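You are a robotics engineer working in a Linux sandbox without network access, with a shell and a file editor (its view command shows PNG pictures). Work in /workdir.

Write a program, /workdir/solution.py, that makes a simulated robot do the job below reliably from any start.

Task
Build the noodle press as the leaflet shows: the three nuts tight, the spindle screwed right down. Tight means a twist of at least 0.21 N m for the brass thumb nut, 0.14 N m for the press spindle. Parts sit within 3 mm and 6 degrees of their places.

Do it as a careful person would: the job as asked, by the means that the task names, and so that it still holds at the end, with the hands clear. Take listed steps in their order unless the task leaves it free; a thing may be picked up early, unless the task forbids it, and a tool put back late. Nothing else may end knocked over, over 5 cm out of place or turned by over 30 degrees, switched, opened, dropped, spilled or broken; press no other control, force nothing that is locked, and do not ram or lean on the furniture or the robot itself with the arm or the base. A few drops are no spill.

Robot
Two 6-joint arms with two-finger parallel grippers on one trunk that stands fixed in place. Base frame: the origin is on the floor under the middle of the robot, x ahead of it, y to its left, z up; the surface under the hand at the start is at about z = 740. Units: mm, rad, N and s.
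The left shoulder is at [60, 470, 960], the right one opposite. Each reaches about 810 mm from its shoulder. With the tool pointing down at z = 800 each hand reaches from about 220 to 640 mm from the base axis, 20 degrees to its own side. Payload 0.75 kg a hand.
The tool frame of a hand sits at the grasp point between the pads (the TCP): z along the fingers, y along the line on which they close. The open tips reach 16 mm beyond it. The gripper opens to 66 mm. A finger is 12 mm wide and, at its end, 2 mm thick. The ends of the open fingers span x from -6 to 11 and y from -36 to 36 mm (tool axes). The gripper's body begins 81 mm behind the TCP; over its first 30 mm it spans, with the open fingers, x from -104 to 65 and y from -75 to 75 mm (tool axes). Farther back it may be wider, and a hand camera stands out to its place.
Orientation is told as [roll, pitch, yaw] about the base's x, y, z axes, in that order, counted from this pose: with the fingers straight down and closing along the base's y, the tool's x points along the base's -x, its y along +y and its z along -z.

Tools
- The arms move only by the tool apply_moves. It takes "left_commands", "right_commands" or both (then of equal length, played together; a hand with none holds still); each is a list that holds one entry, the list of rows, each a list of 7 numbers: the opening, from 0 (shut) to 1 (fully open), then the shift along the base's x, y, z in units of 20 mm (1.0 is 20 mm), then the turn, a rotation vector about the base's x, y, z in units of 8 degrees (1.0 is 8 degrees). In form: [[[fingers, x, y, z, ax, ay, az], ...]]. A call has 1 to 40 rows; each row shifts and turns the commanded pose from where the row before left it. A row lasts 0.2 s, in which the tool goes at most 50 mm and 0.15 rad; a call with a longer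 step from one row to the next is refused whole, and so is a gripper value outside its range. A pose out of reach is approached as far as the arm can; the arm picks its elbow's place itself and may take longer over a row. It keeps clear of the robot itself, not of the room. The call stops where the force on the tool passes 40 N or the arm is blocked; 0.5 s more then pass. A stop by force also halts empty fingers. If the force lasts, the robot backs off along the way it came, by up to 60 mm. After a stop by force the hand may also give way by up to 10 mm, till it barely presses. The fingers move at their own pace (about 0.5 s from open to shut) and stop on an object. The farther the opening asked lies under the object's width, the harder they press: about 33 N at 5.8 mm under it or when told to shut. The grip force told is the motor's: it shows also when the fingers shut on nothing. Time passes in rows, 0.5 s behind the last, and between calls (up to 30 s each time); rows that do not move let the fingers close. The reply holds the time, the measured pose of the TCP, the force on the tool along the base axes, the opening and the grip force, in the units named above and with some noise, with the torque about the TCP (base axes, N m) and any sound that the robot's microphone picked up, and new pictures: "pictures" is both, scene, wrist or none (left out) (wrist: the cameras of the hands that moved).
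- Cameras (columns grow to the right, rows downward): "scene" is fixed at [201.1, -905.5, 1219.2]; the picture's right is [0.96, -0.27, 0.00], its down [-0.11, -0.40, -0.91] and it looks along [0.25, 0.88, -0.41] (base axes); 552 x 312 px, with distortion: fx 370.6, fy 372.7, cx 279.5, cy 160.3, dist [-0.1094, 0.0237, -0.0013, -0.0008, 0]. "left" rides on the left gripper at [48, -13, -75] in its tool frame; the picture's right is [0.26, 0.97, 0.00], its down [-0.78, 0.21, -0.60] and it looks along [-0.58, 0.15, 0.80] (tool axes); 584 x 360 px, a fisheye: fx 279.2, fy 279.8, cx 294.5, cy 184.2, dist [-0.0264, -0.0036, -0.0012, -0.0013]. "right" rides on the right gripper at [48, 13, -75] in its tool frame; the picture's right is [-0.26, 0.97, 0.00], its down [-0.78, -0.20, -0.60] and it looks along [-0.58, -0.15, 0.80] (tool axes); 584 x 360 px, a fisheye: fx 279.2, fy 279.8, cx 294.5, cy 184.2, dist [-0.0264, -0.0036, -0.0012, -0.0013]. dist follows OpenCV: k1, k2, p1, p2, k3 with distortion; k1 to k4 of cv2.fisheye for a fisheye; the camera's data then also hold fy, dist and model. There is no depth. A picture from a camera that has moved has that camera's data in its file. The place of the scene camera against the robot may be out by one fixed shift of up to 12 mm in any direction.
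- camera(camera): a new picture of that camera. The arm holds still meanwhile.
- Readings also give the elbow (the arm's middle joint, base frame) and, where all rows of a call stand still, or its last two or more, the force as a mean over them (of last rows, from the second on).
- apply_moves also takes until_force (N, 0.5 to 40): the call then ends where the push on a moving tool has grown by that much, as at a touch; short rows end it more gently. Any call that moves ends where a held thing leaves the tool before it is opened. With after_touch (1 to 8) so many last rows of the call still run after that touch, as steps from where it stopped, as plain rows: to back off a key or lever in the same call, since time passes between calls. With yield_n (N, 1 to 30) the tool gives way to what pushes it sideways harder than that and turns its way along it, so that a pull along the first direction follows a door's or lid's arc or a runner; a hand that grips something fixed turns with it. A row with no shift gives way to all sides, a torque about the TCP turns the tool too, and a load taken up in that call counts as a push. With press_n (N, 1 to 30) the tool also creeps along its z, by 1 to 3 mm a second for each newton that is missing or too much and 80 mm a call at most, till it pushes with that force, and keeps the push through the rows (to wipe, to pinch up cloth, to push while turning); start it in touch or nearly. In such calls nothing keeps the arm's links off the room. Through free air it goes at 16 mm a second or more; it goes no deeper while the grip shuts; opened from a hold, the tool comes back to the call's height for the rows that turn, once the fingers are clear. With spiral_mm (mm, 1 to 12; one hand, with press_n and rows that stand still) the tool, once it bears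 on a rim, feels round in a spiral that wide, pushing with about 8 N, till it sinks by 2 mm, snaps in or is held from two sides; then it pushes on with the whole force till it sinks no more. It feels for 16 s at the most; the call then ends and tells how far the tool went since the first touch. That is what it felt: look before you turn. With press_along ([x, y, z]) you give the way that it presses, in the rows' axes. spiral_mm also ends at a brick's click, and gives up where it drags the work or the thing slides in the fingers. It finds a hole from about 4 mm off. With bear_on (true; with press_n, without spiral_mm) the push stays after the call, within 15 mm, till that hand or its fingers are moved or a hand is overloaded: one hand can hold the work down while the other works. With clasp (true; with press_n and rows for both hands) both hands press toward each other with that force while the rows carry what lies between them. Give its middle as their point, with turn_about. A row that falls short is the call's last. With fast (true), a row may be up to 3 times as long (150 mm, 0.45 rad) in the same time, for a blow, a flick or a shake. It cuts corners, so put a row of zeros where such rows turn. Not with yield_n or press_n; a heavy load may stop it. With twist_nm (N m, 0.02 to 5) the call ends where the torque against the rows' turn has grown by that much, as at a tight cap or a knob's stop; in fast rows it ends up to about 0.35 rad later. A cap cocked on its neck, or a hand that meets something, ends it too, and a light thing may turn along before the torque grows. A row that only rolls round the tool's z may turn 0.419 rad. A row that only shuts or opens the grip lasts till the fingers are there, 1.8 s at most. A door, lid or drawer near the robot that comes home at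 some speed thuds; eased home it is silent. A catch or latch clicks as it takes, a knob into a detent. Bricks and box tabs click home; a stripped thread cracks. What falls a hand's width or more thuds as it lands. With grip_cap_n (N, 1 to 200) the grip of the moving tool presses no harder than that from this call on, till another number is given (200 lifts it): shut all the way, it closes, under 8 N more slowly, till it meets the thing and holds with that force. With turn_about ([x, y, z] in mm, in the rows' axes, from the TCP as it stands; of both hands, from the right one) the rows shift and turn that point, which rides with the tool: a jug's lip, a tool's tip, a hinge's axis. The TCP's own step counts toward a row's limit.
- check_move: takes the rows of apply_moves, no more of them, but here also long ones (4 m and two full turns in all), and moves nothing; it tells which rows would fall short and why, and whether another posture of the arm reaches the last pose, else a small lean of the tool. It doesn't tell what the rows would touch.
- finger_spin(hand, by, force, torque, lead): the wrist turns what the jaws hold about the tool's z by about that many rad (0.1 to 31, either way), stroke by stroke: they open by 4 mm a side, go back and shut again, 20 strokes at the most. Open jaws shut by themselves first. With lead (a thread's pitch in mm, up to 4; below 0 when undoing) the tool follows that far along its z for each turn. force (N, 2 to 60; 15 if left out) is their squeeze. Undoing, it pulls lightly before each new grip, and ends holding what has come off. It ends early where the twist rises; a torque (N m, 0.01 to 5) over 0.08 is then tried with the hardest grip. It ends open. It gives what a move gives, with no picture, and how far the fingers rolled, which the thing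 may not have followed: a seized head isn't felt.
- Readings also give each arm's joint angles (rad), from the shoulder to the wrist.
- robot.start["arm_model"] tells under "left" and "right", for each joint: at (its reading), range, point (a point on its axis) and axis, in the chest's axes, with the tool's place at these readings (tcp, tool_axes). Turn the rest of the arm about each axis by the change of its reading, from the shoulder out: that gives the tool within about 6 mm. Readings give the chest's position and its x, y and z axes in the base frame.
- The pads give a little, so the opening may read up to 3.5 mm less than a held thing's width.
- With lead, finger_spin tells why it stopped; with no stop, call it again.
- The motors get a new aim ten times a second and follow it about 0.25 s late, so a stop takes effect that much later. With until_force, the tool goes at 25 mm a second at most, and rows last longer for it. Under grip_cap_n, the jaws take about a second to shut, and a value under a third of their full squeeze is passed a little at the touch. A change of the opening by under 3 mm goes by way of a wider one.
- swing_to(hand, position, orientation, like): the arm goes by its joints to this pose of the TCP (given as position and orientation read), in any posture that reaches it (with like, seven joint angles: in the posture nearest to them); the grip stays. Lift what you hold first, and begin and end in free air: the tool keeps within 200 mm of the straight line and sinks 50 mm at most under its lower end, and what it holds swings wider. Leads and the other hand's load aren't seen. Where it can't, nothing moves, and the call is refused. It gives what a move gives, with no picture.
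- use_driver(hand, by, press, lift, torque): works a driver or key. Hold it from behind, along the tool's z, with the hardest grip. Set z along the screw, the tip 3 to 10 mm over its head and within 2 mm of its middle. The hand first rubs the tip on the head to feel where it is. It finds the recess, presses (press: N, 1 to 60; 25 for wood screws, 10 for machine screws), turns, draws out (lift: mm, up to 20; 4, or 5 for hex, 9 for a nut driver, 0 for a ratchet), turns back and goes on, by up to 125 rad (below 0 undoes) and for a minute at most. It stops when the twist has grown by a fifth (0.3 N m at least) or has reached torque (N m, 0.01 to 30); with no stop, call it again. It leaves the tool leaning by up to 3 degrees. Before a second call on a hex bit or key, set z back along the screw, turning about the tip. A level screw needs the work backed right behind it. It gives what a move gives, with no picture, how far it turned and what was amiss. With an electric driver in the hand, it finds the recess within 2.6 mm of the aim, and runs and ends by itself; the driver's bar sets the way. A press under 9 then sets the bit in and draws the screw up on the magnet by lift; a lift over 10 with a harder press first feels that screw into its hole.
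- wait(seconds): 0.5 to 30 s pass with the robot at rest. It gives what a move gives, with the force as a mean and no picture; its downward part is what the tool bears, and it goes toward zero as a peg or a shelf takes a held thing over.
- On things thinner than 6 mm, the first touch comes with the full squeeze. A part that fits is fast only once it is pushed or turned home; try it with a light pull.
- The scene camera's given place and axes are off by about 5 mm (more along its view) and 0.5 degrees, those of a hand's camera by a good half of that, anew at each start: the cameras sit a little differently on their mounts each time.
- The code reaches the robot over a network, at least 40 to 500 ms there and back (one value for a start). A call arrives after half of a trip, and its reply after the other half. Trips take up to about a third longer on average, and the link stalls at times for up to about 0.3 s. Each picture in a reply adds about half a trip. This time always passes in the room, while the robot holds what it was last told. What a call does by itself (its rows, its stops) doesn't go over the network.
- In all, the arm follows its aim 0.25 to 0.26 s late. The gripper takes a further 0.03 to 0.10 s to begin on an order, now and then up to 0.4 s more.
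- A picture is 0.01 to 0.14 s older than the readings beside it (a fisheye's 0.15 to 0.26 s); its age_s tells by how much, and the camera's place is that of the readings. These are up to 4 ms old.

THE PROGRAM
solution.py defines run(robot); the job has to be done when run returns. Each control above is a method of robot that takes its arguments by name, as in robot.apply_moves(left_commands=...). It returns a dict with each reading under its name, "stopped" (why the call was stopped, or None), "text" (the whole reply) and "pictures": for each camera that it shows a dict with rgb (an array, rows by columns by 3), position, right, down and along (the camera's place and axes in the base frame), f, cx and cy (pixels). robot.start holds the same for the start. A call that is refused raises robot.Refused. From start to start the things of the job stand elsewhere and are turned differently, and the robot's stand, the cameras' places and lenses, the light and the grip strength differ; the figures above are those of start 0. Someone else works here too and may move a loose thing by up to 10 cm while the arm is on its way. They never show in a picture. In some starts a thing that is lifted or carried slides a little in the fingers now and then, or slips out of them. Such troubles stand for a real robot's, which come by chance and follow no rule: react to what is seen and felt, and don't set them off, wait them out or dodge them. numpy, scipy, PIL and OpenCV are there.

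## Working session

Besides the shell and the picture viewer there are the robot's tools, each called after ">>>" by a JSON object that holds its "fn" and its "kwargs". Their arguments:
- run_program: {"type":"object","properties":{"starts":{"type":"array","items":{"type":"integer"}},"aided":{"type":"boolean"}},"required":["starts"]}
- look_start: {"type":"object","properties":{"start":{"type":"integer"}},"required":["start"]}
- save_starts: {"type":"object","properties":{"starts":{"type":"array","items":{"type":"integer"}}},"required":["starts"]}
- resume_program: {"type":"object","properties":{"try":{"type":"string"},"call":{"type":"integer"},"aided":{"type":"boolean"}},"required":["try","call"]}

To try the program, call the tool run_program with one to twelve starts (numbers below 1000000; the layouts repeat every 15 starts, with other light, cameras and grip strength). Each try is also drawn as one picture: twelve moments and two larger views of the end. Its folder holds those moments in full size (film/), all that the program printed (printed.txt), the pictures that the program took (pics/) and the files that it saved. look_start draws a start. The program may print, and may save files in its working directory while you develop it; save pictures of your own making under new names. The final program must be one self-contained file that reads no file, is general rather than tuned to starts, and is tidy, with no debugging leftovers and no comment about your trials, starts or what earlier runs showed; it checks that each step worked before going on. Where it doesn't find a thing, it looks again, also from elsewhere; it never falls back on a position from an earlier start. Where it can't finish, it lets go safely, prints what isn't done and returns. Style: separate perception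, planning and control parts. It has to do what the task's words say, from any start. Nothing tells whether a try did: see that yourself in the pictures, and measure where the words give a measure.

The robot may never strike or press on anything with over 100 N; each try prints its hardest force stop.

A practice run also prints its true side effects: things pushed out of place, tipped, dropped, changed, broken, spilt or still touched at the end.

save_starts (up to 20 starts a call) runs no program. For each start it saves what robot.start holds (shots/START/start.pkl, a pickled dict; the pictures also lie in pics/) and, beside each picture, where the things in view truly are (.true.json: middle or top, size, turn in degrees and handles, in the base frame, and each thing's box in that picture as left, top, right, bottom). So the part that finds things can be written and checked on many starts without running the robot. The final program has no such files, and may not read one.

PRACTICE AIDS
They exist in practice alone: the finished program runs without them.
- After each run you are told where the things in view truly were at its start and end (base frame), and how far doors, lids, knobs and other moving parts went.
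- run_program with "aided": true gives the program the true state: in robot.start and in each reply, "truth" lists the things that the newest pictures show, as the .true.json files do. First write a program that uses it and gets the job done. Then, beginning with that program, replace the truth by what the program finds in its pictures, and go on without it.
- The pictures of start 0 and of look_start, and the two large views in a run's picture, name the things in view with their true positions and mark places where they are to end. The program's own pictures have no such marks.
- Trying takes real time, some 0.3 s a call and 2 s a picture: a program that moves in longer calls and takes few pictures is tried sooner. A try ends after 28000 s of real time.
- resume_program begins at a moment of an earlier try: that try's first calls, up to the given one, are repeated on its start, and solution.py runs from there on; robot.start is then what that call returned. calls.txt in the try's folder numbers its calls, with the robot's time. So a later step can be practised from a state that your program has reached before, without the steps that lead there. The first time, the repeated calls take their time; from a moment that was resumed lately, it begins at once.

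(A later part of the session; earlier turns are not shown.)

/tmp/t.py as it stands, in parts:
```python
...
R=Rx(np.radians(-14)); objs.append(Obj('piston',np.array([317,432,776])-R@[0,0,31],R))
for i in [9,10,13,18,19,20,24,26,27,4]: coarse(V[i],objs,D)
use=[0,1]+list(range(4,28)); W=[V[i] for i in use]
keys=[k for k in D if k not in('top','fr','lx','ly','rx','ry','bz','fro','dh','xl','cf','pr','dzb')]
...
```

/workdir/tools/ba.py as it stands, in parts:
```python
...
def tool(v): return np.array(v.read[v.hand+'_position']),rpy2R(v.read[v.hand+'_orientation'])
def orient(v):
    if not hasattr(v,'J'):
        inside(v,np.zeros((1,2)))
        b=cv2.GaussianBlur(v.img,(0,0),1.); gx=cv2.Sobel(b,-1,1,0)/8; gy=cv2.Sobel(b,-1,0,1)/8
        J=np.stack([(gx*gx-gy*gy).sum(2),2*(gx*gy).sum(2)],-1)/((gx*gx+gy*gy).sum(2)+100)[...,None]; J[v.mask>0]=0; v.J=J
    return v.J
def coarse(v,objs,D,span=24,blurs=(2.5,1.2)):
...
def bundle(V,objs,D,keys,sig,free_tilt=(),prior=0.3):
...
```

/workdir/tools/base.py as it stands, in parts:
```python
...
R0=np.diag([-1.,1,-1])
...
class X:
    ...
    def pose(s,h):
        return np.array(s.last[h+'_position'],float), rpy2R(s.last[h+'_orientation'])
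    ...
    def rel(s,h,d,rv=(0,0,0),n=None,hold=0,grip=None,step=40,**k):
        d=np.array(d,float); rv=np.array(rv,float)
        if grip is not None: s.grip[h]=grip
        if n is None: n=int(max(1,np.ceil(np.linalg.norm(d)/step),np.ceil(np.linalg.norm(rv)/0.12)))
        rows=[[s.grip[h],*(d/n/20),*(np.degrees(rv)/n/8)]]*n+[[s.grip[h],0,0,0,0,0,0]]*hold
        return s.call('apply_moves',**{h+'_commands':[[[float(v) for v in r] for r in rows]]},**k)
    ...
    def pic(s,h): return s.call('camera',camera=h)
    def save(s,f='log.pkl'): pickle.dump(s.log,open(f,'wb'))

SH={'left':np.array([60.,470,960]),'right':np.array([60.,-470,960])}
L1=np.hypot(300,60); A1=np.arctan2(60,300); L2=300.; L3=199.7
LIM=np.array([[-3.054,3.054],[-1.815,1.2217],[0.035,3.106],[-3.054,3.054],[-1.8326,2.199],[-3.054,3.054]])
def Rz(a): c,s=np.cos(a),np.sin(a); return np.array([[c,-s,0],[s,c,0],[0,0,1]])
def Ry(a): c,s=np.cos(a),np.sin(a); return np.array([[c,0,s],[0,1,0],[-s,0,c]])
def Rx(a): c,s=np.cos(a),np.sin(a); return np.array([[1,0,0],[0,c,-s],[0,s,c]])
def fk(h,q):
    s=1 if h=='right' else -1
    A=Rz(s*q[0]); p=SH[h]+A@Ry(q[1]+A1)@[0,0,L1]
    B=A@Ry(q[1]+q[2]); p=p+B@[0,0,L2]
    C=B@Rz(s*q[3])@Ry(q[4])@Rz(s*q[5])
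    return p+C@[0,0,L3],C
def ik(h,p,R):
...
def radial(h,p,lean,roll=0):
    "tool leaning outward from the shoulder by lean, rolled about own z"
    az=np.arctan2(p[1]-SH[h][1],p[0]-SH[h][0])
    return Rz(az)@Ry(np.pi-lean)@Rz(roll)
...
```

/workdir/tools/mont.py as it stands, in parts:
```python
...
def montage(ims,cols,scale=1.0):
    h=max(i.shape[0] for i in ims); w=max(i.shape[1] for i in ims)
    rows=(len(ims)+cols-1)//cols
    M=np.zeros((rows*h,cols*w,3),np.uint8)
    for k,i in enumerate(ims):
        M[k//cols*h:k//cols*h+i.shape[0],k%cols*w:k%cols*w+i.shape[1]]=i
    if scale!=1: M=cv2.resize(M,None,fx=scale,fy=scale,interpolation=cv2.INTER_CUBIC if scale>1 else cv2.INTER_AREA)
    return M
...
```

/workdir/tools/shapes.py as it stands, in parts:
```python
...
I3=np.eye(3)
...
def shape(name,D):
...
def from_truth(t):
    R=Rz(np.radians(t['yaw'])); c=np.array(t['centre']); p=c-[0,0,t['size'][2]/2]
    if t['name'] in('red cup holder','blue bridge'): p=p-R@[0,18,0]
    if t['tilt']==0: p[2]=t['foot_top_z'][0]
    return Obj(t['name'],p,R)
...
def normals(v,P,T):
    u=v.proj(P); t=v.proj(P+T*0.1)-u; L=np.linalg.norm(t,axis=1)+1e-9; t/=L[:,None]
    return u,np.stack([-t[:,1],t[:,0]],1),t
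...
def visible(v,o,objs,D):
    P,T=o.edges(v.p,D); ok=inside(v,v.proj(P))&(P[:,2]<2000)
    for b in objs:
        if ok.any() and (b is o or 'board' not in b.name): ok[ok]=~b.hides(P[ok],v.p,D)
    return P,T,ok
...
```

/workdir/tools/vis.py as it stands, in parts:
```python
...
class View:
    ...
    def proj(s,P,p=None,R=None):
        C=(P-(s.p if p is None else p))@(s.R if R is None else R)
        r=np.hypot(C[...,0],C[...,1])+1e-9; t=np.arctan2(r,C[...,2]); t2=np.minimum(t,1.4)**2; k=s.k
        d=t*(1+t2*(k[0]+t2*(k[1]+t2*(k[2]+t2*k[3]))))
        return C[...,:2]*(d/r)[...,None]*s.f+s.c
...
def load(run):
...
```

View /workdir/view/a.png

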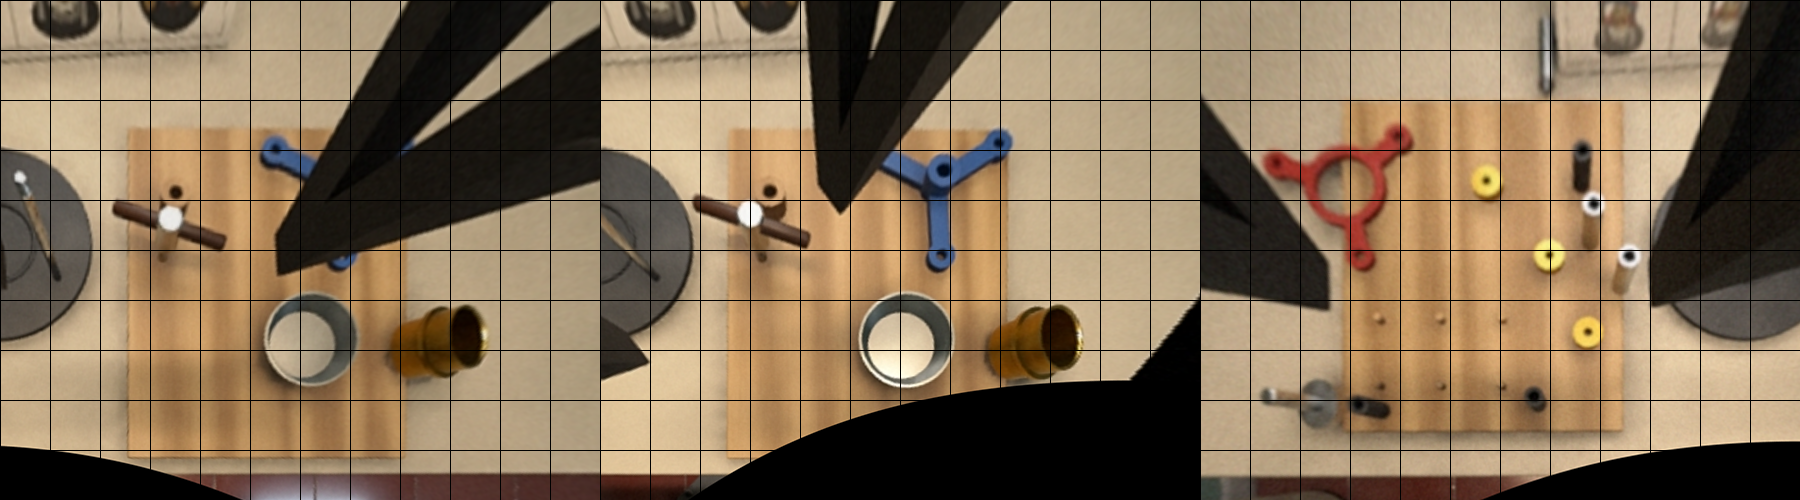

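```bash
cd /workdir; sed -i 's/24,26,27,4\]/24,26,4]/; s/range(4,28)/range(4,27)/' /tmp/t.py; time python3 /tmp/t.py
```

```text
1.0701689922603546
0.8662584533422638
0.8563655523358648
1.0043662534449063
0.7202201490441554
0.6592441454656436
0.5734206334742741
0.5666758959900313
0.47716229324322734
0.4743201300120624
0.4773295370037378
{'fh': 12.1, 'fri': 35.7, 'frh': 0.5, 'R': 70.5, 'rod': 3.6, 'tip': 3.2, 'd0': 33.6, 'd1': 45.0, 'di1': 42.1, 'di0': 33.0, 'sr': 8.8, 'sb': 4.5, 'hri': 29.5, 'hro': 39.0, 'hw': 8.7, 'he': 12.7, 'hb': 4.6, 'bhub': 15.0, 'bhb': 6.3, 'bw': 8.8, 'bh': 8.9, 'be': 13.0, 'beh': 9.2, 'bb': 4.4, 'cr': 27.4, 'cb': 24.9, 'cf0': 28.1, 'cf1': 32.2, 'ph': 11.8, 'ps': 7.9, 'nr': 14.3, 'nb': 3.7, 'nh': 14.8, 'xs': 4.7, 'xz': 27.3, 'xr': 10.2, 'xh': 6.2, 'xhz': 54.3}
iron press foot [476.    4.3 740. ] [  0.   -0.  -89.4]
catch dish [ 374.1 -300.3  750. ] [-0.  -0.  95.1]
long steel sleeve [433.9 130.2 750. ] [ 0.  -0.  -9.9]
short black sleeve [310.3 367.9 750. ] [   0.    -0.  -113.1]
long steel sleeve [478.1 160.3 750. ] [-0.  -0.   0.9]
short black sleeve [317.5 212.3 750. ] [  0.  -0. -77.]
short black sleeve [535.4 169.3 750. ] [ -0.  -0. -28.]
red cup holder [530.2 401.6 750. ] [  -0.     0.  -137.8]
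blue bridge [ 531.  -334.5  750. ] [   0.     0.  -146.9]
brass thumb nut [529.6 261.  750. ] [-0.   0.  89.8]
brass thumb nut [458.  200.5 750. ] [-0.  0. 76.]
brass thumb nut [383.9 163.3 750. ] [ -0.    0.  103.9]
press spindle [ 462.3 -162.1  750. ] [ -0.   -0.  161.2]
lboard [454.9 267.3 740. ] [0.  0.  0.1]
rboard [ 426.5 -267.   740. ] [-0.   0.  -0.4]
brass noodle cup [ 368.4 -408.3  749.2] [22.3  0.6 -1. ]
piston [316.  425.2 746.1] [-13.6  -0.8   0.2]
0 right [501, 1170] [-3.7 -1.7 -3.6] [-8.9  8.2  4.3] [0.9  0.25 1.28 0.   1.63 0.89]
1 left [340, 1167] [-2.6  0.2 -2. ] [10.9  9.3 -5. ] [0.86 0.05 1.45 0.   1.66 0.86]
4 right [100, 417] [-1.1 -3.7 -2.9] [-4.3  2.6 10.5] [ 0.55  0.5   1.22 -0.03  0.93  0.07]
5 right [483, 631] [-1.2 -3.7 -3.3] [-4.2  5.3  3.8] [0.56 0.5  1.18 0.   1.44 0.07]
6 right [353, 467] [ 0.3 -3.9 -3.1] [-3.8  5.1  3.6] [ 0.57  0.57  1.32  0.    1.24 -0.33]
7 right [380, 458] [-2.2 -3.1 -2.4] [-8.2  8.6  6.3] [ 0.74  0.41  1.92 -0.29  0.48  0.56]
8 right [480, 584] [-2.6 -2.8 -3. ] [-3.8  5.9  3.4] [ 0.56  0.31  1.7  -0.01  1.13  0.56]
9 right [172, 206] [-1.9 -2.8 -3.1] [-0.1 -0.2  3.2] [0.26 0.52 1.55 0.01 1.06 0.27]
10 right [292, 348] [-3.5 -1.2 -2.3] [-10.4   7.8   3.5] [ 0.39  0.31  2.21 -0.88  0.24  1.21]
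11 right [493, 559] [-2.4 -2.9 -2.7] [-3.   4.8  2.8] [0.5  0.24 2.05 0.   0.86 0.5 ]
12 right [359, 464] [-1.4 -3.9 -2.6] [-1.7 -0.5  2.6] [0.18 0.09 2.16 0.01 0.87 0.18]
13 right [361, 477] [-1.6 -3.1 -2.3] [-4.   1.7  5.8] [ 0.27 -0.17  2.63 -0.2   0.4   0.44]
14 right [620, 902] [-1.7 -3.6 -3.1] [-7.   8.4  4.4] [0.78 0.12 1.77 0.   1.25 0.19]
15 right [629, 1046] [-1.2 -3.9 -3.3] [-8.4  8.2  4. ] [0.86 0.59 1.14 0.01 1.42 0.06]
16 right [459, 654] [-1.1 -3.9 -3. ] [-8.7  7.6  8. ] [ 0.86  0.61  1.14 -0.02  1.09  0.05]
17 right [612, 955] [-1.6 -3.8 -3.3] [-7.8  8.2  4.5] [ 0.78  0.11  1.64 -0.01  1.4   0.17]
18 left [245, 321] [-1.7  1.8 -1.2] [ 8.3  6.5 -7.4] [0.18 0.52 1.56 0.01 1.08 0.17]
19 left [204, 329] [-2.2  0.8 -0.6] [14.1  7.1 -4.2] [ 0.26  0.3   2.23 -0.81  0.18  1.03]
20 left [165, 216] [-2.   1.1 -1.1] [ 8.7  6.8 -7. ] [ 0.44  0.68  1.43 -0.    1.03  0.44]
21 left [395, 505] [-2.3  0.8 -1.4] [ 8.3  7.8 -6.7] [0.5  0.4  1.57 0.   1.17 0.49]
22 left [498, 663] [-2.1  1.3 -1.4] [10.1  3.7 -8. ] [0.72 0.55 1.47 0.01 1.13 0.22]
23 left [487, 625] [-1.8  1.4 -1.1] [ 7.   6.9 -6.9] [ 0.22 -0.14  2.4   0.    0.87  0.22]
24 left [394, 543] [-1.8  1.3 -0.8] [ 9.6  6.5 -6. ] [ 0.28 -0.26  2.73 -0.22  0.39  0.48]
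25 left [482, 622] [-2.   1.4 -1.5] [ 7.   7.  -5.6] [0.21 0.02 1.94 0.   1.2  0.2 ]
26 left [24, 31] [-1.4  1.6 -1. ] [10.   2.3 -4.7] [ 0.42  0.78  1.12 -0.01  0.86  0.03]
real	0m12.504s
user	0m12.487s
sys	0m0.200s
```

View /workdir/view/a.png

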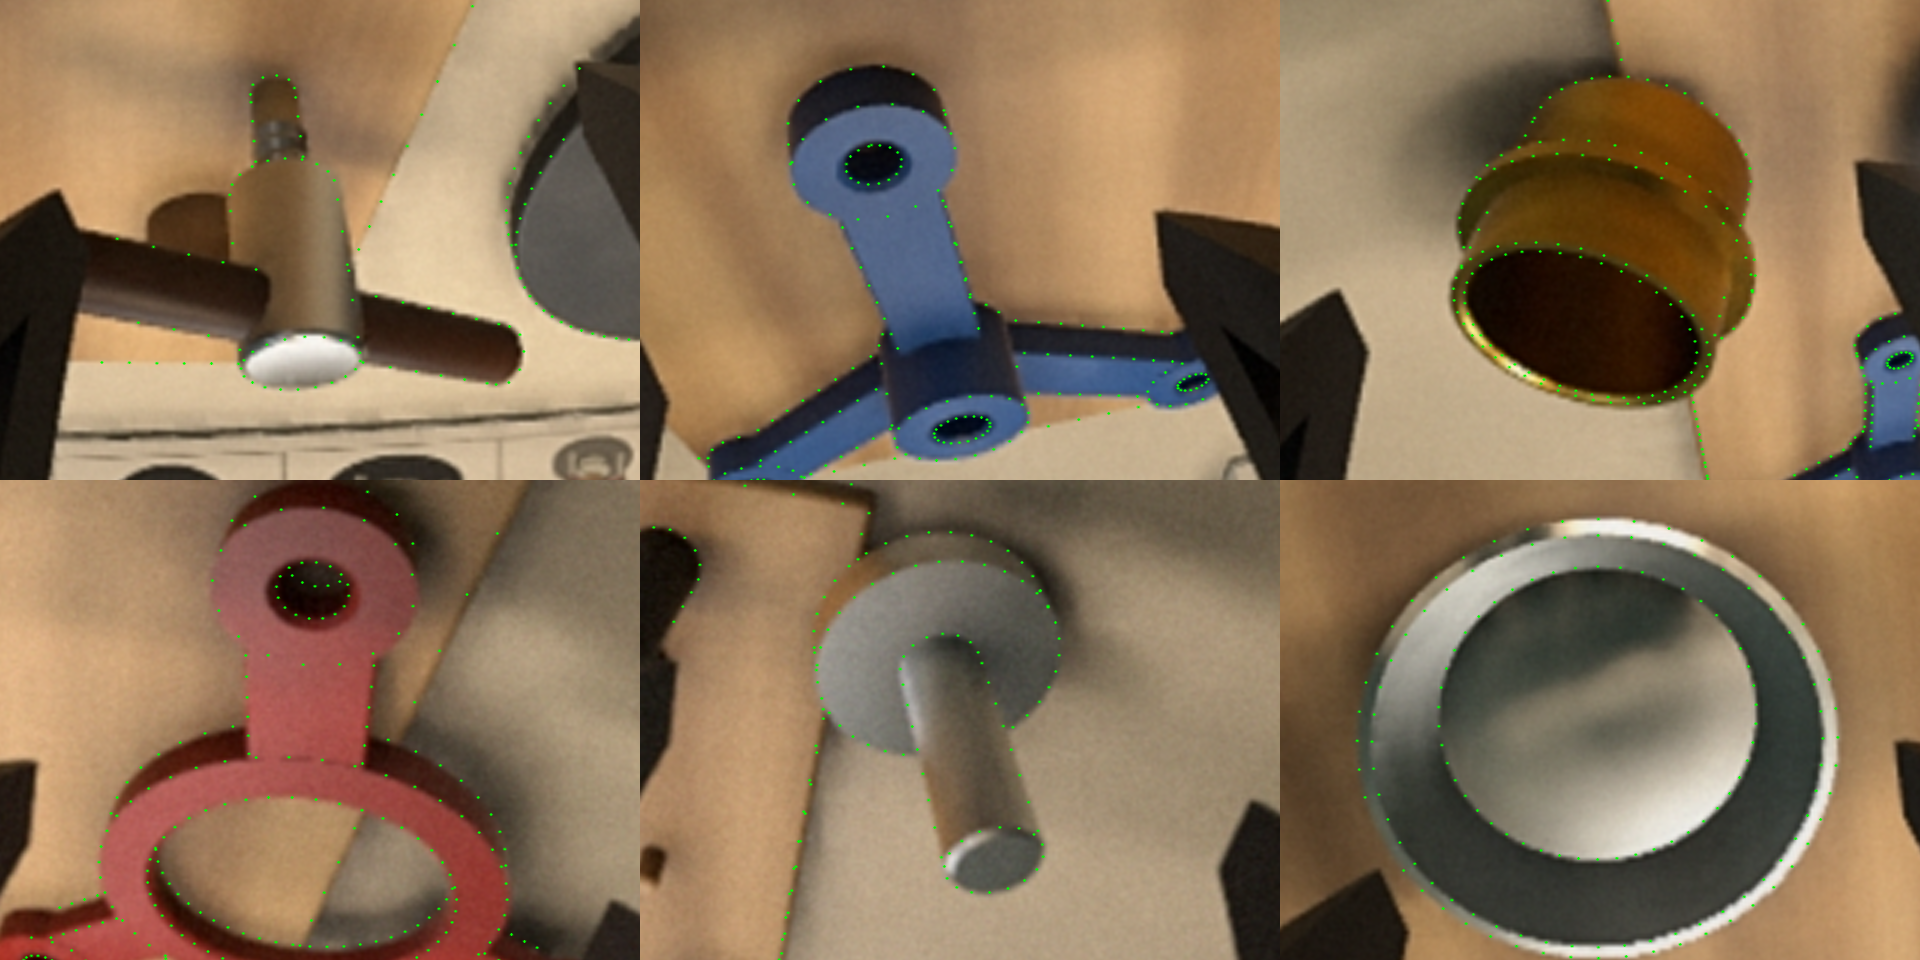

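```bash
cd /workdir; cat > /tmp/e3.py <<'E'
def run(robot):
    x=X(robot)
    T={}
    for t in robot.start['truth']: T.setdefault(t['name'],[]).append(t)
    fc=np.array(T['iron press foot'][0]['centre'])
    rng=np.random.default_rng(int(abs(robot.start['left_position'][0]*10)))
    cmd={h:x.pose(h) for h in SH}
    park={'left':[250,430,1050],'right':[250,-430,1050]}
    def goto(h,p,R,**k):
        p0,Ra=cmd[h]; cmd[h]=(np.array(p,float),R)
        return x.rel(h,np.array(p)-p0,Rot.from_matrix(R@Ra.T).as_rotvec(),**k)
    for h,o in (('right','left'),('left','right')):
        goto(o,park[o],radial(o,park[o],0))
        s=1 if h=='left' else -1
        n=0; prev=0
        while n<22:
            p=np.array([rng.uniform(260,560),fc[1]+s*rng.uniform(-20,420),rng.uniform(930,1020)])
            lean=rng.choice([0,0,0,rng.uniform(-0.2,0.6)]); roll=np.clip(prev+rng.uniform(-1.2,1.2),-2.2,2.2)
            R=Rx(rng.normal()*0.08)@radial(h,p,lean,roll); q=ik(h,p,R)
            if q is None or q[2]<0.6 or q[4]<0.35 or (q<LIM[:,0]+.1).any() or (q>LIM[:,1]-.1).any(): continue
            if p[0]-R[0,0]*80<330 and R[0,0]>-0.3: continue
            prev=roll; n+=1
            g=1. if n<20 else (0.3 if n==20 else 0. if n==21 else 0.6)
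            goto(h,p,R,hold=2,grip=g); x.pic(h)
    x.save()
E
cat tools/base.py /tmp/e3.py > solution.py
```

```text
(no output)
```

>>> {"fn": "run_program", "kwargs": {"starts": [2,3,7,8,13,19], "aided": true}}

```text
start 2: the program ran to its end; ended at 130 s after 90 calls; force stops 0; side effects: none; picture: runs/005_start2/film.png
truly, at the start (base frame, mm): iron press foot middle [415.0, -50.0, 814.0], turned -90.0 degrees; catch dish middle [274.0, -429.0, 761.0], turned -62.0 degrees; long steel sleeve middle [288.0, 184.0, 780.0], turned 116.0 degrees; short black sleeve middle [470.0, 375.0, 762.0], turned 133.0 degrees; long steel sleeve middle [388.0, 200.0, 780.0], turned -79.0 degrees; short black sleeve middle [343.0, 114.0, 772.0], turned -61.0 degrees; long steel sleeve middle [274.0, 356.0, 780.0], turned -56.0 degrees; short black sleeve middle [391.0, 322.0, 772.0], turned 36.0 degrees; red cup holder middle [487.0, 262.0, 754.0], turned -90.0 degrees; brass noodle cup middle [255.0, -245.0, 775.0], turned 28.0 degrees; piston middle [382.0, 389.0, 771.0], turned -134.0 degrees; blue bridge middle [461.0, -364.0, 762.0], turned 17.0 degrees; brass thumb nut middle [562.0, 145.0, 757.0], turned -25.0 degrees; brass thumb nut middle [482.0, 128.0, 757.0], turned -5.0 degrees; brass thumb nut middle [416.0, 152.0, 757.0], turned 3.0 degrees; press spindle middle [504.0, -213.0, 782.0], turned 30.0 degrees
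truly, at the end (base frame, mm): iron press foot middle [415.0, -50.0, 814.0], turned -90.0 degrees; catch dish middle [274.0, -429.0, 761.0], turned -62.0 degrees; long steel sleeve middle [288.0, 184.0, 780.0], turned 116.0 degrees; short black sleeve middle [470.0, 375.0, 762.0], turned 133.0 degrees; long steel sleeve middle [388.0, 200.0, 780.0], turned -79.0 degrees; short black sleeve middle [343.0, 114.0, 772.0], turned -61.0 degrees; long steel sleeve middle [274.0, 356.0, 780.0], turned -56.0 degrees; short black sleeve middle [391.0, 322.0, 772.0], turned 36.0 degrees; red cup holder middle [487.0, 262.0, 754.0], turned -90.0 degrees; brass noodle cup middle [255.0, -245.0, 775.0], turned 28.0 degrees; piston middle [382.0, 389.0, 771.0], turned -134.0 degrees; blue bridge middle [461.0, -364.0, 762.0], turned 17.0 degrees; brass thumb nut middle [562.0, 145.0, 757.0], turned -25.0 degrees; brass thumb nut middle [482.0, 128.0, 757.0], turned -5.0 degrees; brass thumb nut middle [416.0, 152.0, 757.0], turned 3.0 degrees; press spindle middle [504.0, -213.0, 782.0], turned 30.0 degrees

start 3: the program ran to its end; ended at 119 s after 90 calls; force stops 0; side effects: none; picture: runs/005_start3/film.png
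truly, at the start (base frame, mm): iron press foot middle [475.0, -14.0, 814.0], turned -91.0 degrees; catch dish middle [362.0, -403.0, 761.0], turned 125.0 degrees; long steel sleeve middle [302.0, 426.0, 770.0], turned -12.0 degrees; short black sleeve middle [370.0, 293.0, 772.0], turned -96.0 degrees; long steel sleeve middle [418.0, 417.0, 770.0], turned 69.0 degrees; short black sleeve middle [295.0, 289.0, 772.0], turned -47.0 degrees; long steel sleeve middle [597.0, 114.0, 770.0], turned -84.0 degrees; short black sleeve middle [615.0, 75.0, 762.0], turned -100.0 degrees; red cup holder middle [539.0, 269.0, 754.0], turned 178.0 degrees; brass noodle cup middle [407.0, -175.0, 775.0], turned 34.0 degrees; piston middle [307.0, 368.0, 781.0], turned 177.0 degrees; blue bridge middle [606.0, -391.0, 762.0], turned -103.0 degrees; brass thumb nut middle [580.0, 167.0, 757.0], turned -90.0 degrees; brass thumb nut middle [521.0, 130.0, 757.0], turned 26.0 degrees; brass thumb nut middle [450.0, 167.0, 757.0], turned -90.0 degrees; press spindle middle [540.0, -172.0, 782.0], turned -90.0 degrees
truly, at the end (base frame, mm): iron press foot middle [475.0, -14.0, 814.0], turned -91.0 degrees; catch dish middle [362.0, -403.0, 761.0], turned 125.0 degrees; long steel sleeve middle [302.0, 426.0, 770.0], turned -12.0 degrees; short black sleeve middle [370.0, 293.0, 772.0], turned -96.0 degrees; long steel sleeve middle [418.0, 417.0, 770.0], turned 69.0 degrees; short black sleeve middle [295.0, 289.0, 772.0], turned -47.0 degrees; long steel sleeve middle [597.0, 114.0, 770.0], turned -84.0 degrees; short black sleeve middle [615.0, 75.0, 762.0], turned -100.0 degrees; red cup holder middle [539.0, 269.0, 754.0], turned 178.0 degrees; brass noodle cup middle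 [407.0, -175.0, 775.0], turned 34.0 degrees; piston middle [307.0, 368.0, 781.0], turned 177.0 degrees; blue bridge middle [606.0, -391.0, 762.0], turned -103.0 degrees; brass thumb nut middle [580.0, 167.0, 757.0], turned -90.0 degrees; brass thumb nut middle [521.0, 130.0, 757.0], turned 26.0 degrees; press spindle middle [540.0, -172.0, 782.0], turned -90.0 degrees; press parts board middle [455.0, 267.0, 751.0], turned -90.0 degrees

start 7: the program ran to its end; ended at 146 s after 90 calls; force stops 0; side effects: none; picture: runs/005_start7/film.png
truly, at the start (base frame, mm): iron press foot middle [497.0, -57.0, 814.0], turned -87.0 degrees; catch dish middle [385.0, -351.0, 761.0], turned -176.0 degrees; long steel sleeve middle [358.0, 116.0, 780.0], turned -6.0 degrees; short black sleeve middle [442.0, 111.0, 772.0], turned -95.0 degrees; long steel sleeve middle [351.0, 64.0, 770.0], turned 63.0 degrees; short black sleeve middle [420.0, 52.0, 749.0], turned -177.0 degrees; long steel sleeve middle [351.0, 219.0, 780.0], turned 11.0 degrees; short black sleeve middle [554.0, 112.0, 772.0], turned 129.0 degrees; red cup holder middle [580.0, 291.0, 754.0], turned 57.0 degrees; brass noodle cup middle [476.0, -226.0, 775.0], turned -62.0 degrees; piston middle [363.0, 383.0, 776.0], turned -35.0 degrees; blue bridge middle [547.0, -387.0, 762.0], turned 94.0 degrees; brass thumb nut middle [639.0, 98.0, 757.0], turned -33.0 degrees; brass thumb nut middle [595.0, 148.0, 757.0], turned -179.0 degrees; brass thumb nut middle [454.0, 179.0, 757.0], turned 170.0 degrees; press spindle middle [649.0, -222.0, 782.0], turned 33.0 degrees
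truly, at the end (base frame, mm): iron press foot middle [497.0, -57.0, 814.0], turned -87.0 degrees; catch dish middle [385.0, -351.0, 761.0], turned -176.0 degrees; long steel sleeve middle [358.0, 116.0, 780.0], turned -6.0 degrees; short black sleeve middle [442.0, 111.0, 772.0], turned -95.0 degrees; long steel sleeve middle [351.0, 64.0, 770.0], turned 63.0 degrees; short black sleeve middle [420.0, 52.0, 749.0], turned -177.0 degrees; long steel sleeve middle [351.0, 219.0, 780.0], turned 11.0 degrees; short black sleeve middle [554.0, 112.0, 772.0], turned 129.0 degrees; red cup holder middle [580.0, 291.0, 754.0], turned 57.0 degrees; brass noodle cup middle [476.0, -226.0, 775.0], turned -62.0 degrees; piston middle [363.0, 383.0, 776.0], turned -35.0 degrees; blue bridge middle [547.0, -387.0, 762.0], turned 94.0 degrees; brass thumb nut middle [639.0, 98.0, 757.0], turned -33.0 degrees; brass thumb nut middle [595.0, 148.0, 757.0], turned -179.0 degrees; brass thumb nut middle [454.0, 179.0, 757.0], turned 170.0 degrees; press spindle middle [649.0, -222.0, 782.0], turned 33.0 degrees

start 8: the program ran to its end; ended at 129 s after 90 calls; force stops 0; side effects: none; picture: runs/005_start8/film.png
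truly, at the start (base frame, mm): iron press foot middle [415.0, -50.0, 814.0], turned -90.0 degrees; catch dish middle [299.0, -400.0, 761.0], turned -123.0 degrees; long steel sleeve middle [285.0, 141.0, 780.0], turned 42.0 degrees; short black sleeve middle [341.0, 115.0, 772.0], turned 28.0 degrees; long steel sleeve middle [369.0, 414.0, 770.0], turned 130.0 degrees; short black sleeve middle [415.0, 380.0, 749.0], turned -2.0 degrees; long steel sleeve middle [412.0, 238.0, 780.0], turned -55.0 degrees; short black sleeve middle [596.0, 117.0, 761.0], turned 95.0 degrees; red cup holder middle [531.0, 305.0, 754.0], turned -22.0 degrees; brass noodle cup middle [294.0, -204.0, 775.0], turned 4.0 degrees; piston middle [288.0, 383.0, 776.0], turned 119.0 degrees; blue bridge middle [467.0, -417.0, 762.0], turned -166.0 degrees; brass thumb nut middle [547.0, 41.0, 747.0], turned -42.0 degrees; brass thumb nut middle [465.0, 117.0, 757.0], turned -90.0 degrees; brass thumb nut middle [390.0, 154.0, 757.0], turned 38.0 degrees; press spindle middle [470.0, -214.0, 782.0], turned 103.0 degrees
truly, at the end (base frame, mm): iron press foot middle [415.0, -50.0, 814.0], turned -90.0 degrees; catch dish middle [299.0, -400.0, 761.0], turned -123.0 degrees; long steel sleeve middle [285.0, 141.0, 780.0], turned 42.0 degrees; short black sleeve middle [341.0, 115.0, 772.0], turned 28.0 degrees; long steel sleeve middle [369.0, 414.0, 770.0], turned 130.0 degrees; short black sleeve middle [415.0, 380.0, 749.0], turned -2.0 degrees; long steel sleeve middle [412.0, 238.0, 780.0], turned -55.0 degrees; short black sleeve middle [596.0, 117.0, 761.0], turned 95.0 degrees; red cup holder middle [531.0, 305.0, 754.0], turned -22.0 degrees; brass noodle cup middle [294.0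, -204.0, 775.0], turned 4.0 degrees; piston middle [288.0, 383.0, 776.0], turned 119.0 degrees; blue bridge middle [467.0, -417.0, 762.0], turned -166.0 degrees; brass thumb nut middle [547.0, 41.0, 747.0], turned -42.0 degrees; brass thumb nut middle [465.0, 117.0, 757.0], turned -90.0 degrees; brass thumb nut middle [390.0, 154.0, 757.0], turned 38.0 degrees; press spindle middle [470.0, -214.0, 782.0], turned 103.0 degrees

start 13: the program ran to its end; ended at 135 s after 90 calls; force stops 0; side effects: none; picture: runs/005_start13/film.png
truly, at the start (base frame, mm): iron press foot middle [484.0, -105.0, 814.0], turned -84.0 degrees; catch dish middle [417.0, -516.0, 760.0], turned -92.0 degrees; long steel sleeve middle [385.0, 347.0, 770.0], turned -61.0 degrees; short black sleeve middle [398.0, 249.0, 772.0], turned -22.0 degrees; long steel sleeve middle [333.0, 18.0, 770.0], turned -104.0 degrees; short black sleeve middle [290.0, -47.0, 762.0], turned -86.0 degrees; long steel sleeve middle [308.0, 282.0, 780.0], turned 104.0 degrees; short black sleeve middle [408.0, 287.0, 772.0], turned -26.0 degrees; red cup holder middle [536.0, 246.0, 754.0], turned 58.0 degrees; brass noodle cup middle [362.0, -274.0, 775.0], turned 48.0 degrees; piston middle [320.0, -161.0, 771.0], turned -108.0 degrees; blue bridge middle [636.0, -432.0, 760.0], turned -133.0 degrees; brass thumb nut middle [545.0, 114.0, 757.0], turned 53.0 degrees; brass thumb nut middle [525.0, 46.0, 757.0], turned 152.0 degrees; brass thumb nut middle [454.0, 90.0, 757.0], turned 77.0 degrees; press spindle middle [560.0, -264.0, 782.0], turned 98.0 degrees
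truly, at the end (base frame, mm): iron press foot middle [484.0, -105.0, 814.0], turned -84.0 degrees; catch dish middle [417.0, -516.0, 760.0], turned -92.0 degrees; long steel sleeve middle [385.0, 347.0, 770.0], turned -61.0 degrees; short black sleeve middle [398.0, 249.0, 772.0], turned -22.0 degrees; long steel sleeve middle [333.0, 18.0, 770.0], turned -104.0 degrees; short black sleeve middle [290.0, -47.0, 762.0], turned -86.0 degrees; long steel sleeve middle [308.0, 282.0, 780.0], turned 104.0 degrees; short black sleeve middle [408.0, 287.0, 772.0], turned -26.0 degrees; red cup holder middle [536.0, 246.0, 754.0], turned 58.0 degrees; brass noodle cup middle [362.0, -274.0, 775.0], turned 48.0 degrees; piston middle [320.0, -161.0, 771.0], turned -108.0 degrees; blue bridge middle [636.0, -432.0, 760.0], turned -133.0 degrees; brass thumb nut middle [545.0, 114.0, 757.0], turned 53.0 degrees; brass thumb nut middle [525.0, 46.0, 757.0], turned 152.0 degrees; brass thumb nut middle [454.0, 90.0, 757.0], turned 77.0 degrees; press spindle middle [560.0, -264.0, 782.0], turned 98.0 degrees

start 19: the program ran to its end; ended at 123 s after 90 calls; force stops 0; side effects: none; picture: runs/005_start19/film.png
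truly, at the start (base frame, mm): iron press foot middle [465.0, 0.0, 814.0], turned -90.0 degrees; catch dish middle [386.0, -418.0, 761.0], turned 9.0 degrees; long steel sleeve middle [409.0, 277.0, 780.0], turned -56.0 degrees; short black sleeve middle [301.0, 257.0, 772.0], turned 141.0 degrees; long steel sleeve middle [473.0, 452.0, 749.0], turned 174.0 degrees; short black sleeve middle [361.0, 354.0, 772.0], turned -47.0 degrees; long steel sleeve middle [301.0, 415.0, 770.0], turned -60.0 degrees; short black sleeve middle [314.0, 330.0, 772.0], turned -170.0 degrees; red cup holder middle [554.0, 322.0, 754.0], turned -7.0 degrees; brass noodle cup middle [322.0, -216.0, 775.0], turned -144.0 degrees; piston middle [312.0, 33.0, 771.0], turned 69.0 degrees; blue bridge middle [559.0, -381.0, 762.0], turned -73.0 degrees; brass thumb nut middle [610.0, 131.0, 750.0], turned -150.0 degrees; brass thumb nut middle [518.0, 209.0, 757.0], turned 144.0 degrees; brass thumb nut middle [439.0, 134.0, 757.0], turned 83.0 degrees; press spindle middle [532.0, -152.0, 782.0], turned -68.0 degrees
truly, at the end (base frame, mm): iron press foot middle [465.0, 0.0, 814.0], turned -90.0 degrees; catch dish middle [386.0, -418.0, 761.0], turned 9.0 degrees; long steel sleeve middle [409.0, 277.0, 780.0], turned -56.0 degrees; short black sleeve middle [301.0, 257.0, 772.0], turned 141.0 degrees; long steel sleeve middle [473.0, 452.0, 749.0], turned 174.0 degrees; short black sleeve middle [361.0, 354.0, 772.0], turned -47.0 degrees; long steel sleeve middle [301.0, 415.0, 770.0], turned -60.0 degrees; short black sleeve middle [314.0, 330.0, 772.0], turned -170.0 degrees; red cup holder middle [554.0, 322.0, 754.0], turned -7.0 degrees; brass noodle cup middle [322.0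, -216.0, 775.0], turned -144.0 degrees; piston middle [312.0, 33.0, 771.0], turned 69.0 degrees; blue bridge middle [559.0, -381.0, 762.0], turned -73.0 degrees; brass thumb nut middle [610.0, 131.0, 750.0], turned -150.0 degrees; brass thumb nut middle [518.0, 209.0, 757.0], turned 144.0 degrees; brass thumb nut middle [439.0, 134.0, 757.0], turned 83.0 degrees; press parts board middle [458.0, 274.0, 751.0], turned -87.0 degrees
```

```bash
cd /workdir; ls -l --time-style=full-iso runs/005_start*/{log.pkl,solution.py} | cut -c40-
```

```text
12-23 05:01:11.715081553 +0000 runs/005_start13/log.pkl
12-23 04:57:55.971281010 +0000 runs/005_start13/solution.py
12-23 05:00:33.503083270 +0000 runs/005_start19/log.pkl
12-23 04:57:19.292100241 +0000 runs/005_start19/solution.py
12-23 05:00:47.111082658 +0000 runs/005_start2/log.pkl
12-23 04:57:20.009697252 +0000 runs/005_start2/solution.py
12-23 05:00:31.387083365 +0000 runs/005_start3/log.pkl
12-23 04:57:16.891506185 +0000 runs/005_start3/solution.py
12-23 05:01:24.763080967 +0000 runs/005_start7/log.pkl
12-23 04:57:59.076885645 +0000 runs/005_start7/solution.py
12-23 05:00:38.607083040 +0000 runs/005_start8/log.pkl
12-23 04:57:18.879190558 +0000 runs/005_start8/solution.py
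```

```bash
cd /workdir; cat > tools/truecam.py <<'E'
exec(open('/workdir/tools/ba.py').read())
import sys
D=pickle.load(open('view/cam2.pkl','rb'))[2]; D.update(rod=3.9,frh=2,sr=8.9)
def setq(v,dq,dp=np.zeros(3)):
    p0,R0_=fk(v.hand,v.qq); p1,R1=fk(v.hand,v.qq+dq); dR=R1@R0_.T; v.R=dR@v.R0; v.p=p0+dR@(v.p0-p0)+dp
for run in sys.argv[1:]:
    V=load(run)
    T={}
    for v in V:
        for t in v.truth: T[(t['name'],tuple(t['centre']))]=t
    objs=[from_truth(t) for t in T.values() if t['tilt']==0 and 'board' not in t['name']]
    for o in objs:
        if o.name not in ('red cup holder','blue bridge'): o.p0=o.p.copy()
    for h in ['left','right']:
        W=[v for v in V if v.hand==h]; pts=[]
        for v in W:
            v.qq=v.q; a=[visible(v,o,[o],D) for o in objs]
            P=np.vstack([p[k] for p,t,k in a]);Tn=np.vstack([t[k] for p,t,k in a]); k=np.linalg.norm(P-v.p,axis=1)<450
            P,Tn=P[k][::2],Tn[k][::2]; u,n,t=normals(v,P,Tn)
            pts.append((P,np.stack([n[:,0]**2-n[:,1]**2,2*n[:,0]*n[:,1]],1)))
        def score(x,JJ):
            s=0
            for v,(P,n2),J in zip(W,pts,JJ):
                if not len(P): continue
                setq(v,x[:6],x[6:]); u=v.proj(P).astype(np.float32); s+=(cv2.remap(J,u[None,:,0],u[None,:,1],1)[0]*n2).sum()
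            return s
        JJ=[cv2.GaussianBlur(orient(v),(0,0),4) for v in W]
        g=np.radians(np.arange(-6,6.1,1.5)); best=max(((score(np.array([0,0,0,a,b,c,0,0,0]),JJ),a,b,c) for a in g for b in g for c in g[1::2]))
        x=np.array([0,0,0,*best[1:],0,0,0]); S=np.array([.01]*6+[2]*3)
        for bl in (4,2):
            JJ=[cv2.GaussianBlur(orient(v),(0,0),bl) for v in W]
            r=minimize(lambda y:-score(y*S,JJ),x/S,method='Powell',options=dict(xtol=.05,ftol=1e-3)); x=r.x*S
        for v in W: setq(v,x[:6],x[6:]); coarse(v,objs,D,span=8)
    for s in (2,1.5,1.2,1): e=bundle(V,objs,D,[],s,prior=0.15)
    print(run,e,[round(v.stat[0]/max(v.stat[1],1),1) for v in V].count(0.1))
    pickle.dump(dict(objs=[(o.name,o.p,o.R) for o in objs],cams=[dict(p=v.p,R=v.R,p0=v.p0,R0=v.R0,H=v.H,stat=v.stat,hand=v.hand,q=v.q,tool=tool(v),read={k:x for k,x in v.read.items() if k not in('pictures','truth','text')}) for v in V]),open(run+'/true.pkl','wb'))
E
export OMP_NUM_THREADS=1 OPENBLAS_NUM_THREADS=1; (python3 tools/truecam.py runs/005_start{2,3,7} & python3 tools/truecam.py runs/005_start{8,13,19}; wait)
cat > tools/errfit.py <<'E'
exec(open('/workdir/tools/ba.py').read())
from scipy.optimize import least_squares
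import sys
def frames(h,q):
    s=1 if h=='right' else -1
    A=Rz(s*q[0]); e=SH[h]+A@Ry(q[1]+A1)@[0,0,L1]; B=A@Ry(q[1]+q[2]); w=e+B@[0,0,L2]; C=B@Rz(s*q[3]); E=C@Ry(q[4])@Rz(s*q[5])
    return [SH[h],SH[h],e,w,w,w],[s*I3[2],A[:,1],A[:,1],s*B[:,2],C[:,1],s*E[:,2]],w+E[:,2]*L3,E
def gravity(h,q):
    pts,ax,p,E=frames(h,q); sh,e,w=pts[1],pts[2],pts[3]
    M=[(1,.8,sh+(e-sh)*.7),(2,1.1,e+(w-e)*.5),(4,.4,w+E[:,2]*40),(5,.75,w+E[:,2]*100-E[:,0]*5)]
    return np.array([sum(np.cross(c-pts[i],[0,0,-9.81*m])@ax[i] for j,m,c in M if j>=i)/1000 for i in range(6)])
def design(c,terms):
    h=c['hand']; q=c['q']; pts,ax,p,E=frames(h,q); cam=c['p0']; tau=gravity(h,q)
    J=np.array([np.r_[a,np.cross(a,cam-o)] for o,a in zip(pts,ax)]).T; cols=[]
    if 'off' in terms: cols.append(J*0.03)
    if 'sag' in terms: cols.append((J*tau)[:,1:5]*[.005,.005,.03,.03])
    if 'play' in terms: cols.append((J*np.tanh(tau/0.05))[:,3:5]*.01)
    if 'mount' in terms: cols.append(np.block([[E*0.005,0*E],[0*E,E*2.]]))
    if 'tcp' in terms: cols.append(np.vstack([0*I3,I3*5]))
    if 'base' in terms: cols.append(np.array([np.r_[a,np.cross(a,cam-SH[h])] for a in I3[:2]]).T*0.01)
    if 'dir' in terms: cols.append(J*np.sign(c['dq'])*0.005)
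    if 'sin' in terms: cols+=[J*np.sin(q)*.01,J*np.cos(q)*.01]
    return np.hstack(cols)
def fit(C,terms):
    A=[design(c,terms) for c in C]; y=[np.r_[Rot.from_matrix(c['R']@c['R0'].T).as_rotvec(),c['p']-c['p0']] for c in C]
    Wt=[np.linalg.inv(np.linalg.inv(c['H']+1e-6*np.eye(6))*4+np.diag([.002**2]*3+[.5**2]*3)) for c in C]; w=np.ones(len(C))
    for it in range(6):
        H=np.eye(A[0].shape[1])+sum(k*a.T@W@a for a,W,k in zip(A,Wt,w)); x=np.linalg.solve(H,sum(k*a.T@W@b for a,W,b,k in zip(A,Wt,y,w)))
        r=np.array([b-a@x for a,b in zip(A,y)]); chi=np.array([e@W@e for e,W in zip(r,Wt)]); w=1/(1+chi/20)
    return x,r,chi
if __name__=='__main__':
  for run in sys.argv[1:]:
    C0=pickle.load(open(run+'/true.pkl','rb'))['cams']
    for h in ('left','right'):
        C=[c for c in C0 if c['hand']==h]
        for a,b in zip(C,[C[0]]+C): a['dq']=a['q']-b['q']
        C=[c for c in C if c['stat'][0]>200 and c['stat'][0]>0.4*c['stat'][1]]; s=f'{run[-7:]} {h:5s} {len(C):2d}'
        for terms in (['off','mount'],['off','mount','tcp'],['off','mount','sag'],['off','mount','sag','tcp','base'],['off','mount','sag','play'],['off','mount','sag','dir'],['off','mount','sag','sin']):
            x,r,chi=fit(C,terms); s+=f' | {np.degrees(np.median(np.linalg.norm(r[:,:3],axis=1))):.2f} {np.median(np.linalg.norm(r[:,3:],axis=1)):.1f} {np.median(chi):4.1f}'
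        print(s)
        x,r,chi=fit(C,['off','mount','sag']); print('     off',np.degrees(x[:6]*.03).round(1),'sag',(x[6:10]*[5,5,30,30]).round(1),'mount',np.degrees(x[10:13]*.005).round(2),(x[13:]*2).round(1))
E
python3 tools/errfit.py runs/005_start*
```

```text
runs/005_start8 0.44048517283246086 0
runs/005_start13 0.4483730130066066 3
runs/005_start19 0.42912349913611275 0
runs/005_start2 0.41969391116037036 0
runs/005_start3 0.4128526328189567 1
runs/005_start7 0.4458940811104245 1
start13 left  20 | 0.30 2.6 17.2 | 0.15 0.7  1.2 | 0.32 1.9 10.7 | 0.16 0.7  1.3 | 0.31 1.9 10.9 | 0.32 1.9  9.2 | 0.31 2.0 11.7
     off [ 3.2 -1.9  1.9 -5.3 -3.3 -0.3] sag [ 1.3 -1.1 69.4  7.4] mount [ 0.01 -0.35  0.04] [ 3.5 -2.3 -4.5]
start13 right  3 | 0.11 1.2  2.5 | 0.10 1.3  2.5 | 0.08 1.2  3.0 | 0.11 0.7  1.0 | 0.09 1.2  2.8 | 0.11 0.7  0.7 | 0.07 1.1  2.3
     off [-0.6 -0.9 -0.8  1.8  0.9  0. ] sag [ 1.7  0.3 -4.5  7.9] mount [ 0.01 -0.06 -0.02] [ 1.1  1.3 -0.7]
start19 left  23 | 0.17 1.6  6.2 | 0.15 1.0  1.4 | 0.19 1.3  5.2 | 0.15 0.9  1.6 | 0.19 1.4  4.8 | 0.20 1.3  4.9 | 0.20 1.2  4.2
     off [ 0.9 -1.2  1.  -1.6 -1.6  1.1] sag [ 1.   1.  23.6 -2.7] mount [-0.06 -0.3  -0.08] [ 3.9  1.4 -3. ]
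start19 right 12 | 0.16 2.0 12.2 | 0.15 0.9  3.2 | 0.22 1.7 10.9 | 0.10 0.6  1.0 | 0.23 1.7 11.5 | 0.22 1.5  7.6 | 0.24 1.7  8.5
     off [-2.4  1.2 -1.6  4.2  3.3 -1.9] sag [ -1.4   1.2 -47.  -10.5] mount [-0.08 -0.04 -0.02] [-2.7 -1.9  1.3]
_start2 left  19 | 0.11 1.3  4.8 | 0.09 0.5  0.9 | 0.12 1.2  4.4 | 0.07 0.4  0.8 | 0.13 1.2  4.2 | 0.13 1.2  4.2 | 0.12 1.1  3.6
     off [-1.1  0.5 -0.7  1.9  0.7 -0.3] sag [-0.7  2.2 -7.6  2. ] mount [-0.13  0.24  0.  ] [-1.9 -0.8  0.2]
_start2 right 20 | 0.31 2.4 12.9 | 0.24 1.4  4.9 | 0.31 2.3 13.7 | 0.23 1.4  2.7 | 0.31 2.3 13.8 | 0.33 2.1  9.2 | 0.30 2.0  7.3
     off [ 1.  -0.8  1.6 -2.  -1.9  2.2] sag [ 0.6 -1.3 23.9 -5.3] mount [-0.13 -0.5   0.02] [0.3 2.3 1.1]
_start3 left  23 | 0.17 1.4  4.4 | 0.14 0.7  1.6 | 0.17 1.4  2.7 | 0.09 0.8  0.9 | 0.17 1.4  2.6 | 0.16 1.3  2.9 | 0.16 1.2  2.5
     off [ 0.9  0.8  0.1 -2.6  0.8  0. ] sag [-0.7 -2.   4.5 -1.4] mount [-0.08  0.27 -0.04] [0.1 1.7 0.8]
_start3 right 16 | 0.21 2.4 10.6 | 0.19 1.4  4.4 | 0.21 2.2  9.6 | 0.18 1.2  2.7 | 0.20 2.2  9.3 | 0.23 1.9  8.4 | 0.24 1.3  5.1
     off [-1.1 -1.3  1.1  3.3 -0.7 -2. ] sag [ 0.7 -1.2  4.4  1.1] mount [-0.19 -0.02 -0.04] [ 1.2 -0.9  0.2]
_start7 left  18 | 0.13 1.0  2.2 | 0.11 0.7  1.3 | 0.12 1.0  2.2 | 0.11 0.7  1.1 | 0.13 1.0  2.2 | 0.12 0.9  1.9 | 0.10 0.8  1.5
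     off [-1.3  0.1 -0.2  3.1  0.9 -6.3] sag [  0.1  -0.8 -10.8  -0.9] mount [ 0.29 -0.16  0.16] [-0.8  0.4  1.7]
_start7 right 11 | 0.17 1.6  5.8 | 0.16 0.9  2.7 | 0.17 1.5  7.8 | 0.11 0.8  2.1 | 0.18 1.5  6.9 | 0.22 1.3  5.0 | 0.18 1.3  3.0
     off [-0.8  1.7 -1.1  0.8  2.4 -2.3] sag [-1.1 -0.1 -9.6 -0.4] mount [ 0.06 -0.18 -0.09] [-1.3  1.1  1.7]
_start8 left  21 | 0.11 1.0  2.5 | 0.08 0.5  1.0 | 0.13 0.9  2.1 | 0.09 0.5  0.9 | 0.13 0.8  2.1 | 0.13 1.0  2.1 | 0.13 0.7  1.5
     off [-0.9 -1.2  0.5  2.4  0.  -3.1] sag [0.7 0.  2.2 9.4] mount [ 0.01 -0.07  0.05] [ 1.7  2.6 -0.8]
_start8 right 15 | 0.29 2.6 14.9 | 0.17 0.9  1.7 | 0.29 1.9  9.4 | 0.16 0.9  1.4 | 0.30 1.9  9.2 | 0.30 2.1  9.4 | 0.27 1.9  8.5
     off [-1.6  1.9 -1.4  2.4  2.6 -1.8] sag [ -1.7  -0.3 -14.1  -9.1] mount [ 0.05 -0.21 -0.1 ] [-2.3  3.1  1.5]
```

```bash
cd /workdir; cat > /tmp/t.py <<'E'
exec(open('tools/ba.py').read())
V=load('runs/005_start3'); W=[v for v in V if v.hand=='left'][-4:]
W=[W[0],W[3],W[1],W[2]]
ims=[]
for v in W:
    print(v.read['left_gripper_width'])
    i=(255*(v.rgb[...,::-1]/255.)**0.5).astype(np.uint8); i=cv2.resize(i,None,fx=1.6,fy=1.6,interpolation=cv2.INTER_CUBIC); ims.append(i)
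cv2.imwrite('view/a.png',montage(ims,2))
exec(open('tools/errfit.py').read().split("if __name__")[0])
for s in (2,3,7,8,13,19):
    C0=pickle.load(open(f'runs/005_start{s}/true.pkl','rb'))['cams']
    for h in ('left','right'):
        C=[c for c in C0 if c['hand']==h and c['stat'][0]>150 and c['stat'][0]>0.4*c['stat'][1]]
        x,r,chi=fit(C,['off','mount','tcp'])
        print(s,h,len(C),'off',np.degrees(x[:6]*.03).round(1),'mount',np.degrees(x[6:9]*.005).round(2),(x[9:12]*2).round(1),'base',(x[12:]*5).round(1))
E
python3 /tmp/t.py
```

```text
66.0
40.1
20.1
0.0
2 left 19 off [-0.6 -0.2  0.3  2.   0.6  0.2] mount [-0.19  0.24  0.02] [-1.8 -1.1  0.6] base [ 4.4  2.  -0.1]
2 right 21 off [ 0.5  0.   0.1 -1.9 -1.6  1.7] mount [ 0.04 -0.34  0.01] [-0.1  2.3  2.9] base [-6.   0.6 -0. ]
3 left 23 off [ 0.9 -0.1 -0.  -2.7  0.9  0. ] mount [-0.05  0.28 -0.04] [0.1 2.2 1. ] base [ 2.  -2.4 -1.6]
3 right 18 off [-1.2  0.  -0.4  3.3 -0.6 -2.1] mount [-0.13  0.03 -0.04] [ 1.1 -0.5 -0.2] base [-4.5 -2.5  1.3]
7 left 20 off [-0.9  0.4 -0.   3.1  0.3 -6. ] mount [ 0.3  -0.19  0.17] [-0.6  0.1  2.3] base [2.3 2.6 4. ]
7 right 11 off [-0.4  0.2 -0.2  0.8  2.4 -2. ] mount [ 0.11 -0.19 -0.09] [-1.2  2.   2.7] base [ 5.7 -0.4 -1. ]
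8 left 23 off [-0.8 -0.2 -0.   2.4 -0.  -3.1] mount [-0.03 -0.03  0.04] [ 1.5  2.6 -3. ] base [-1.9  2.6 -0.4]
8 right 16 off [-0.7 -0.  -0.2  2.2  2.4 -0.9] mount [-0.06 -0.12 -0.1 ] [-2.8  3.3  1.2] base [ 8.  -2.9 -1.5]
13 left 21 off [ 2.   0.1 -0.5 -5.4 -2.6 -1.3] mount [ 0.11 -0.17  0.06] [ 3.  -1.7 -5.2] base [-12.3  -2.7  -0.9]
13 right 5 off [-0.7  0.3 -0.4  1.9  0.4 -0. ] mount [ 0.04 -0.18 -0.01] [ 1.3  1.1 -0.9] base [0.1 0.  3.7]
19 left 23 off [ 0.4  0.2 -0.2 -1.6 -1.3  0.7] mount [-0.12 -0.22 -0.06] [ 3.5  1.5 -1.4] base [-6.9 -0.1  1.3]
19 right 14 off [-1.3 -0.4 -0.3  4.2  3.4 -0.9] mount [-0.14 -0.24 -0.02] [-1.9 -0.5  1.7] base [10.3 -4.3 -1.8]
```

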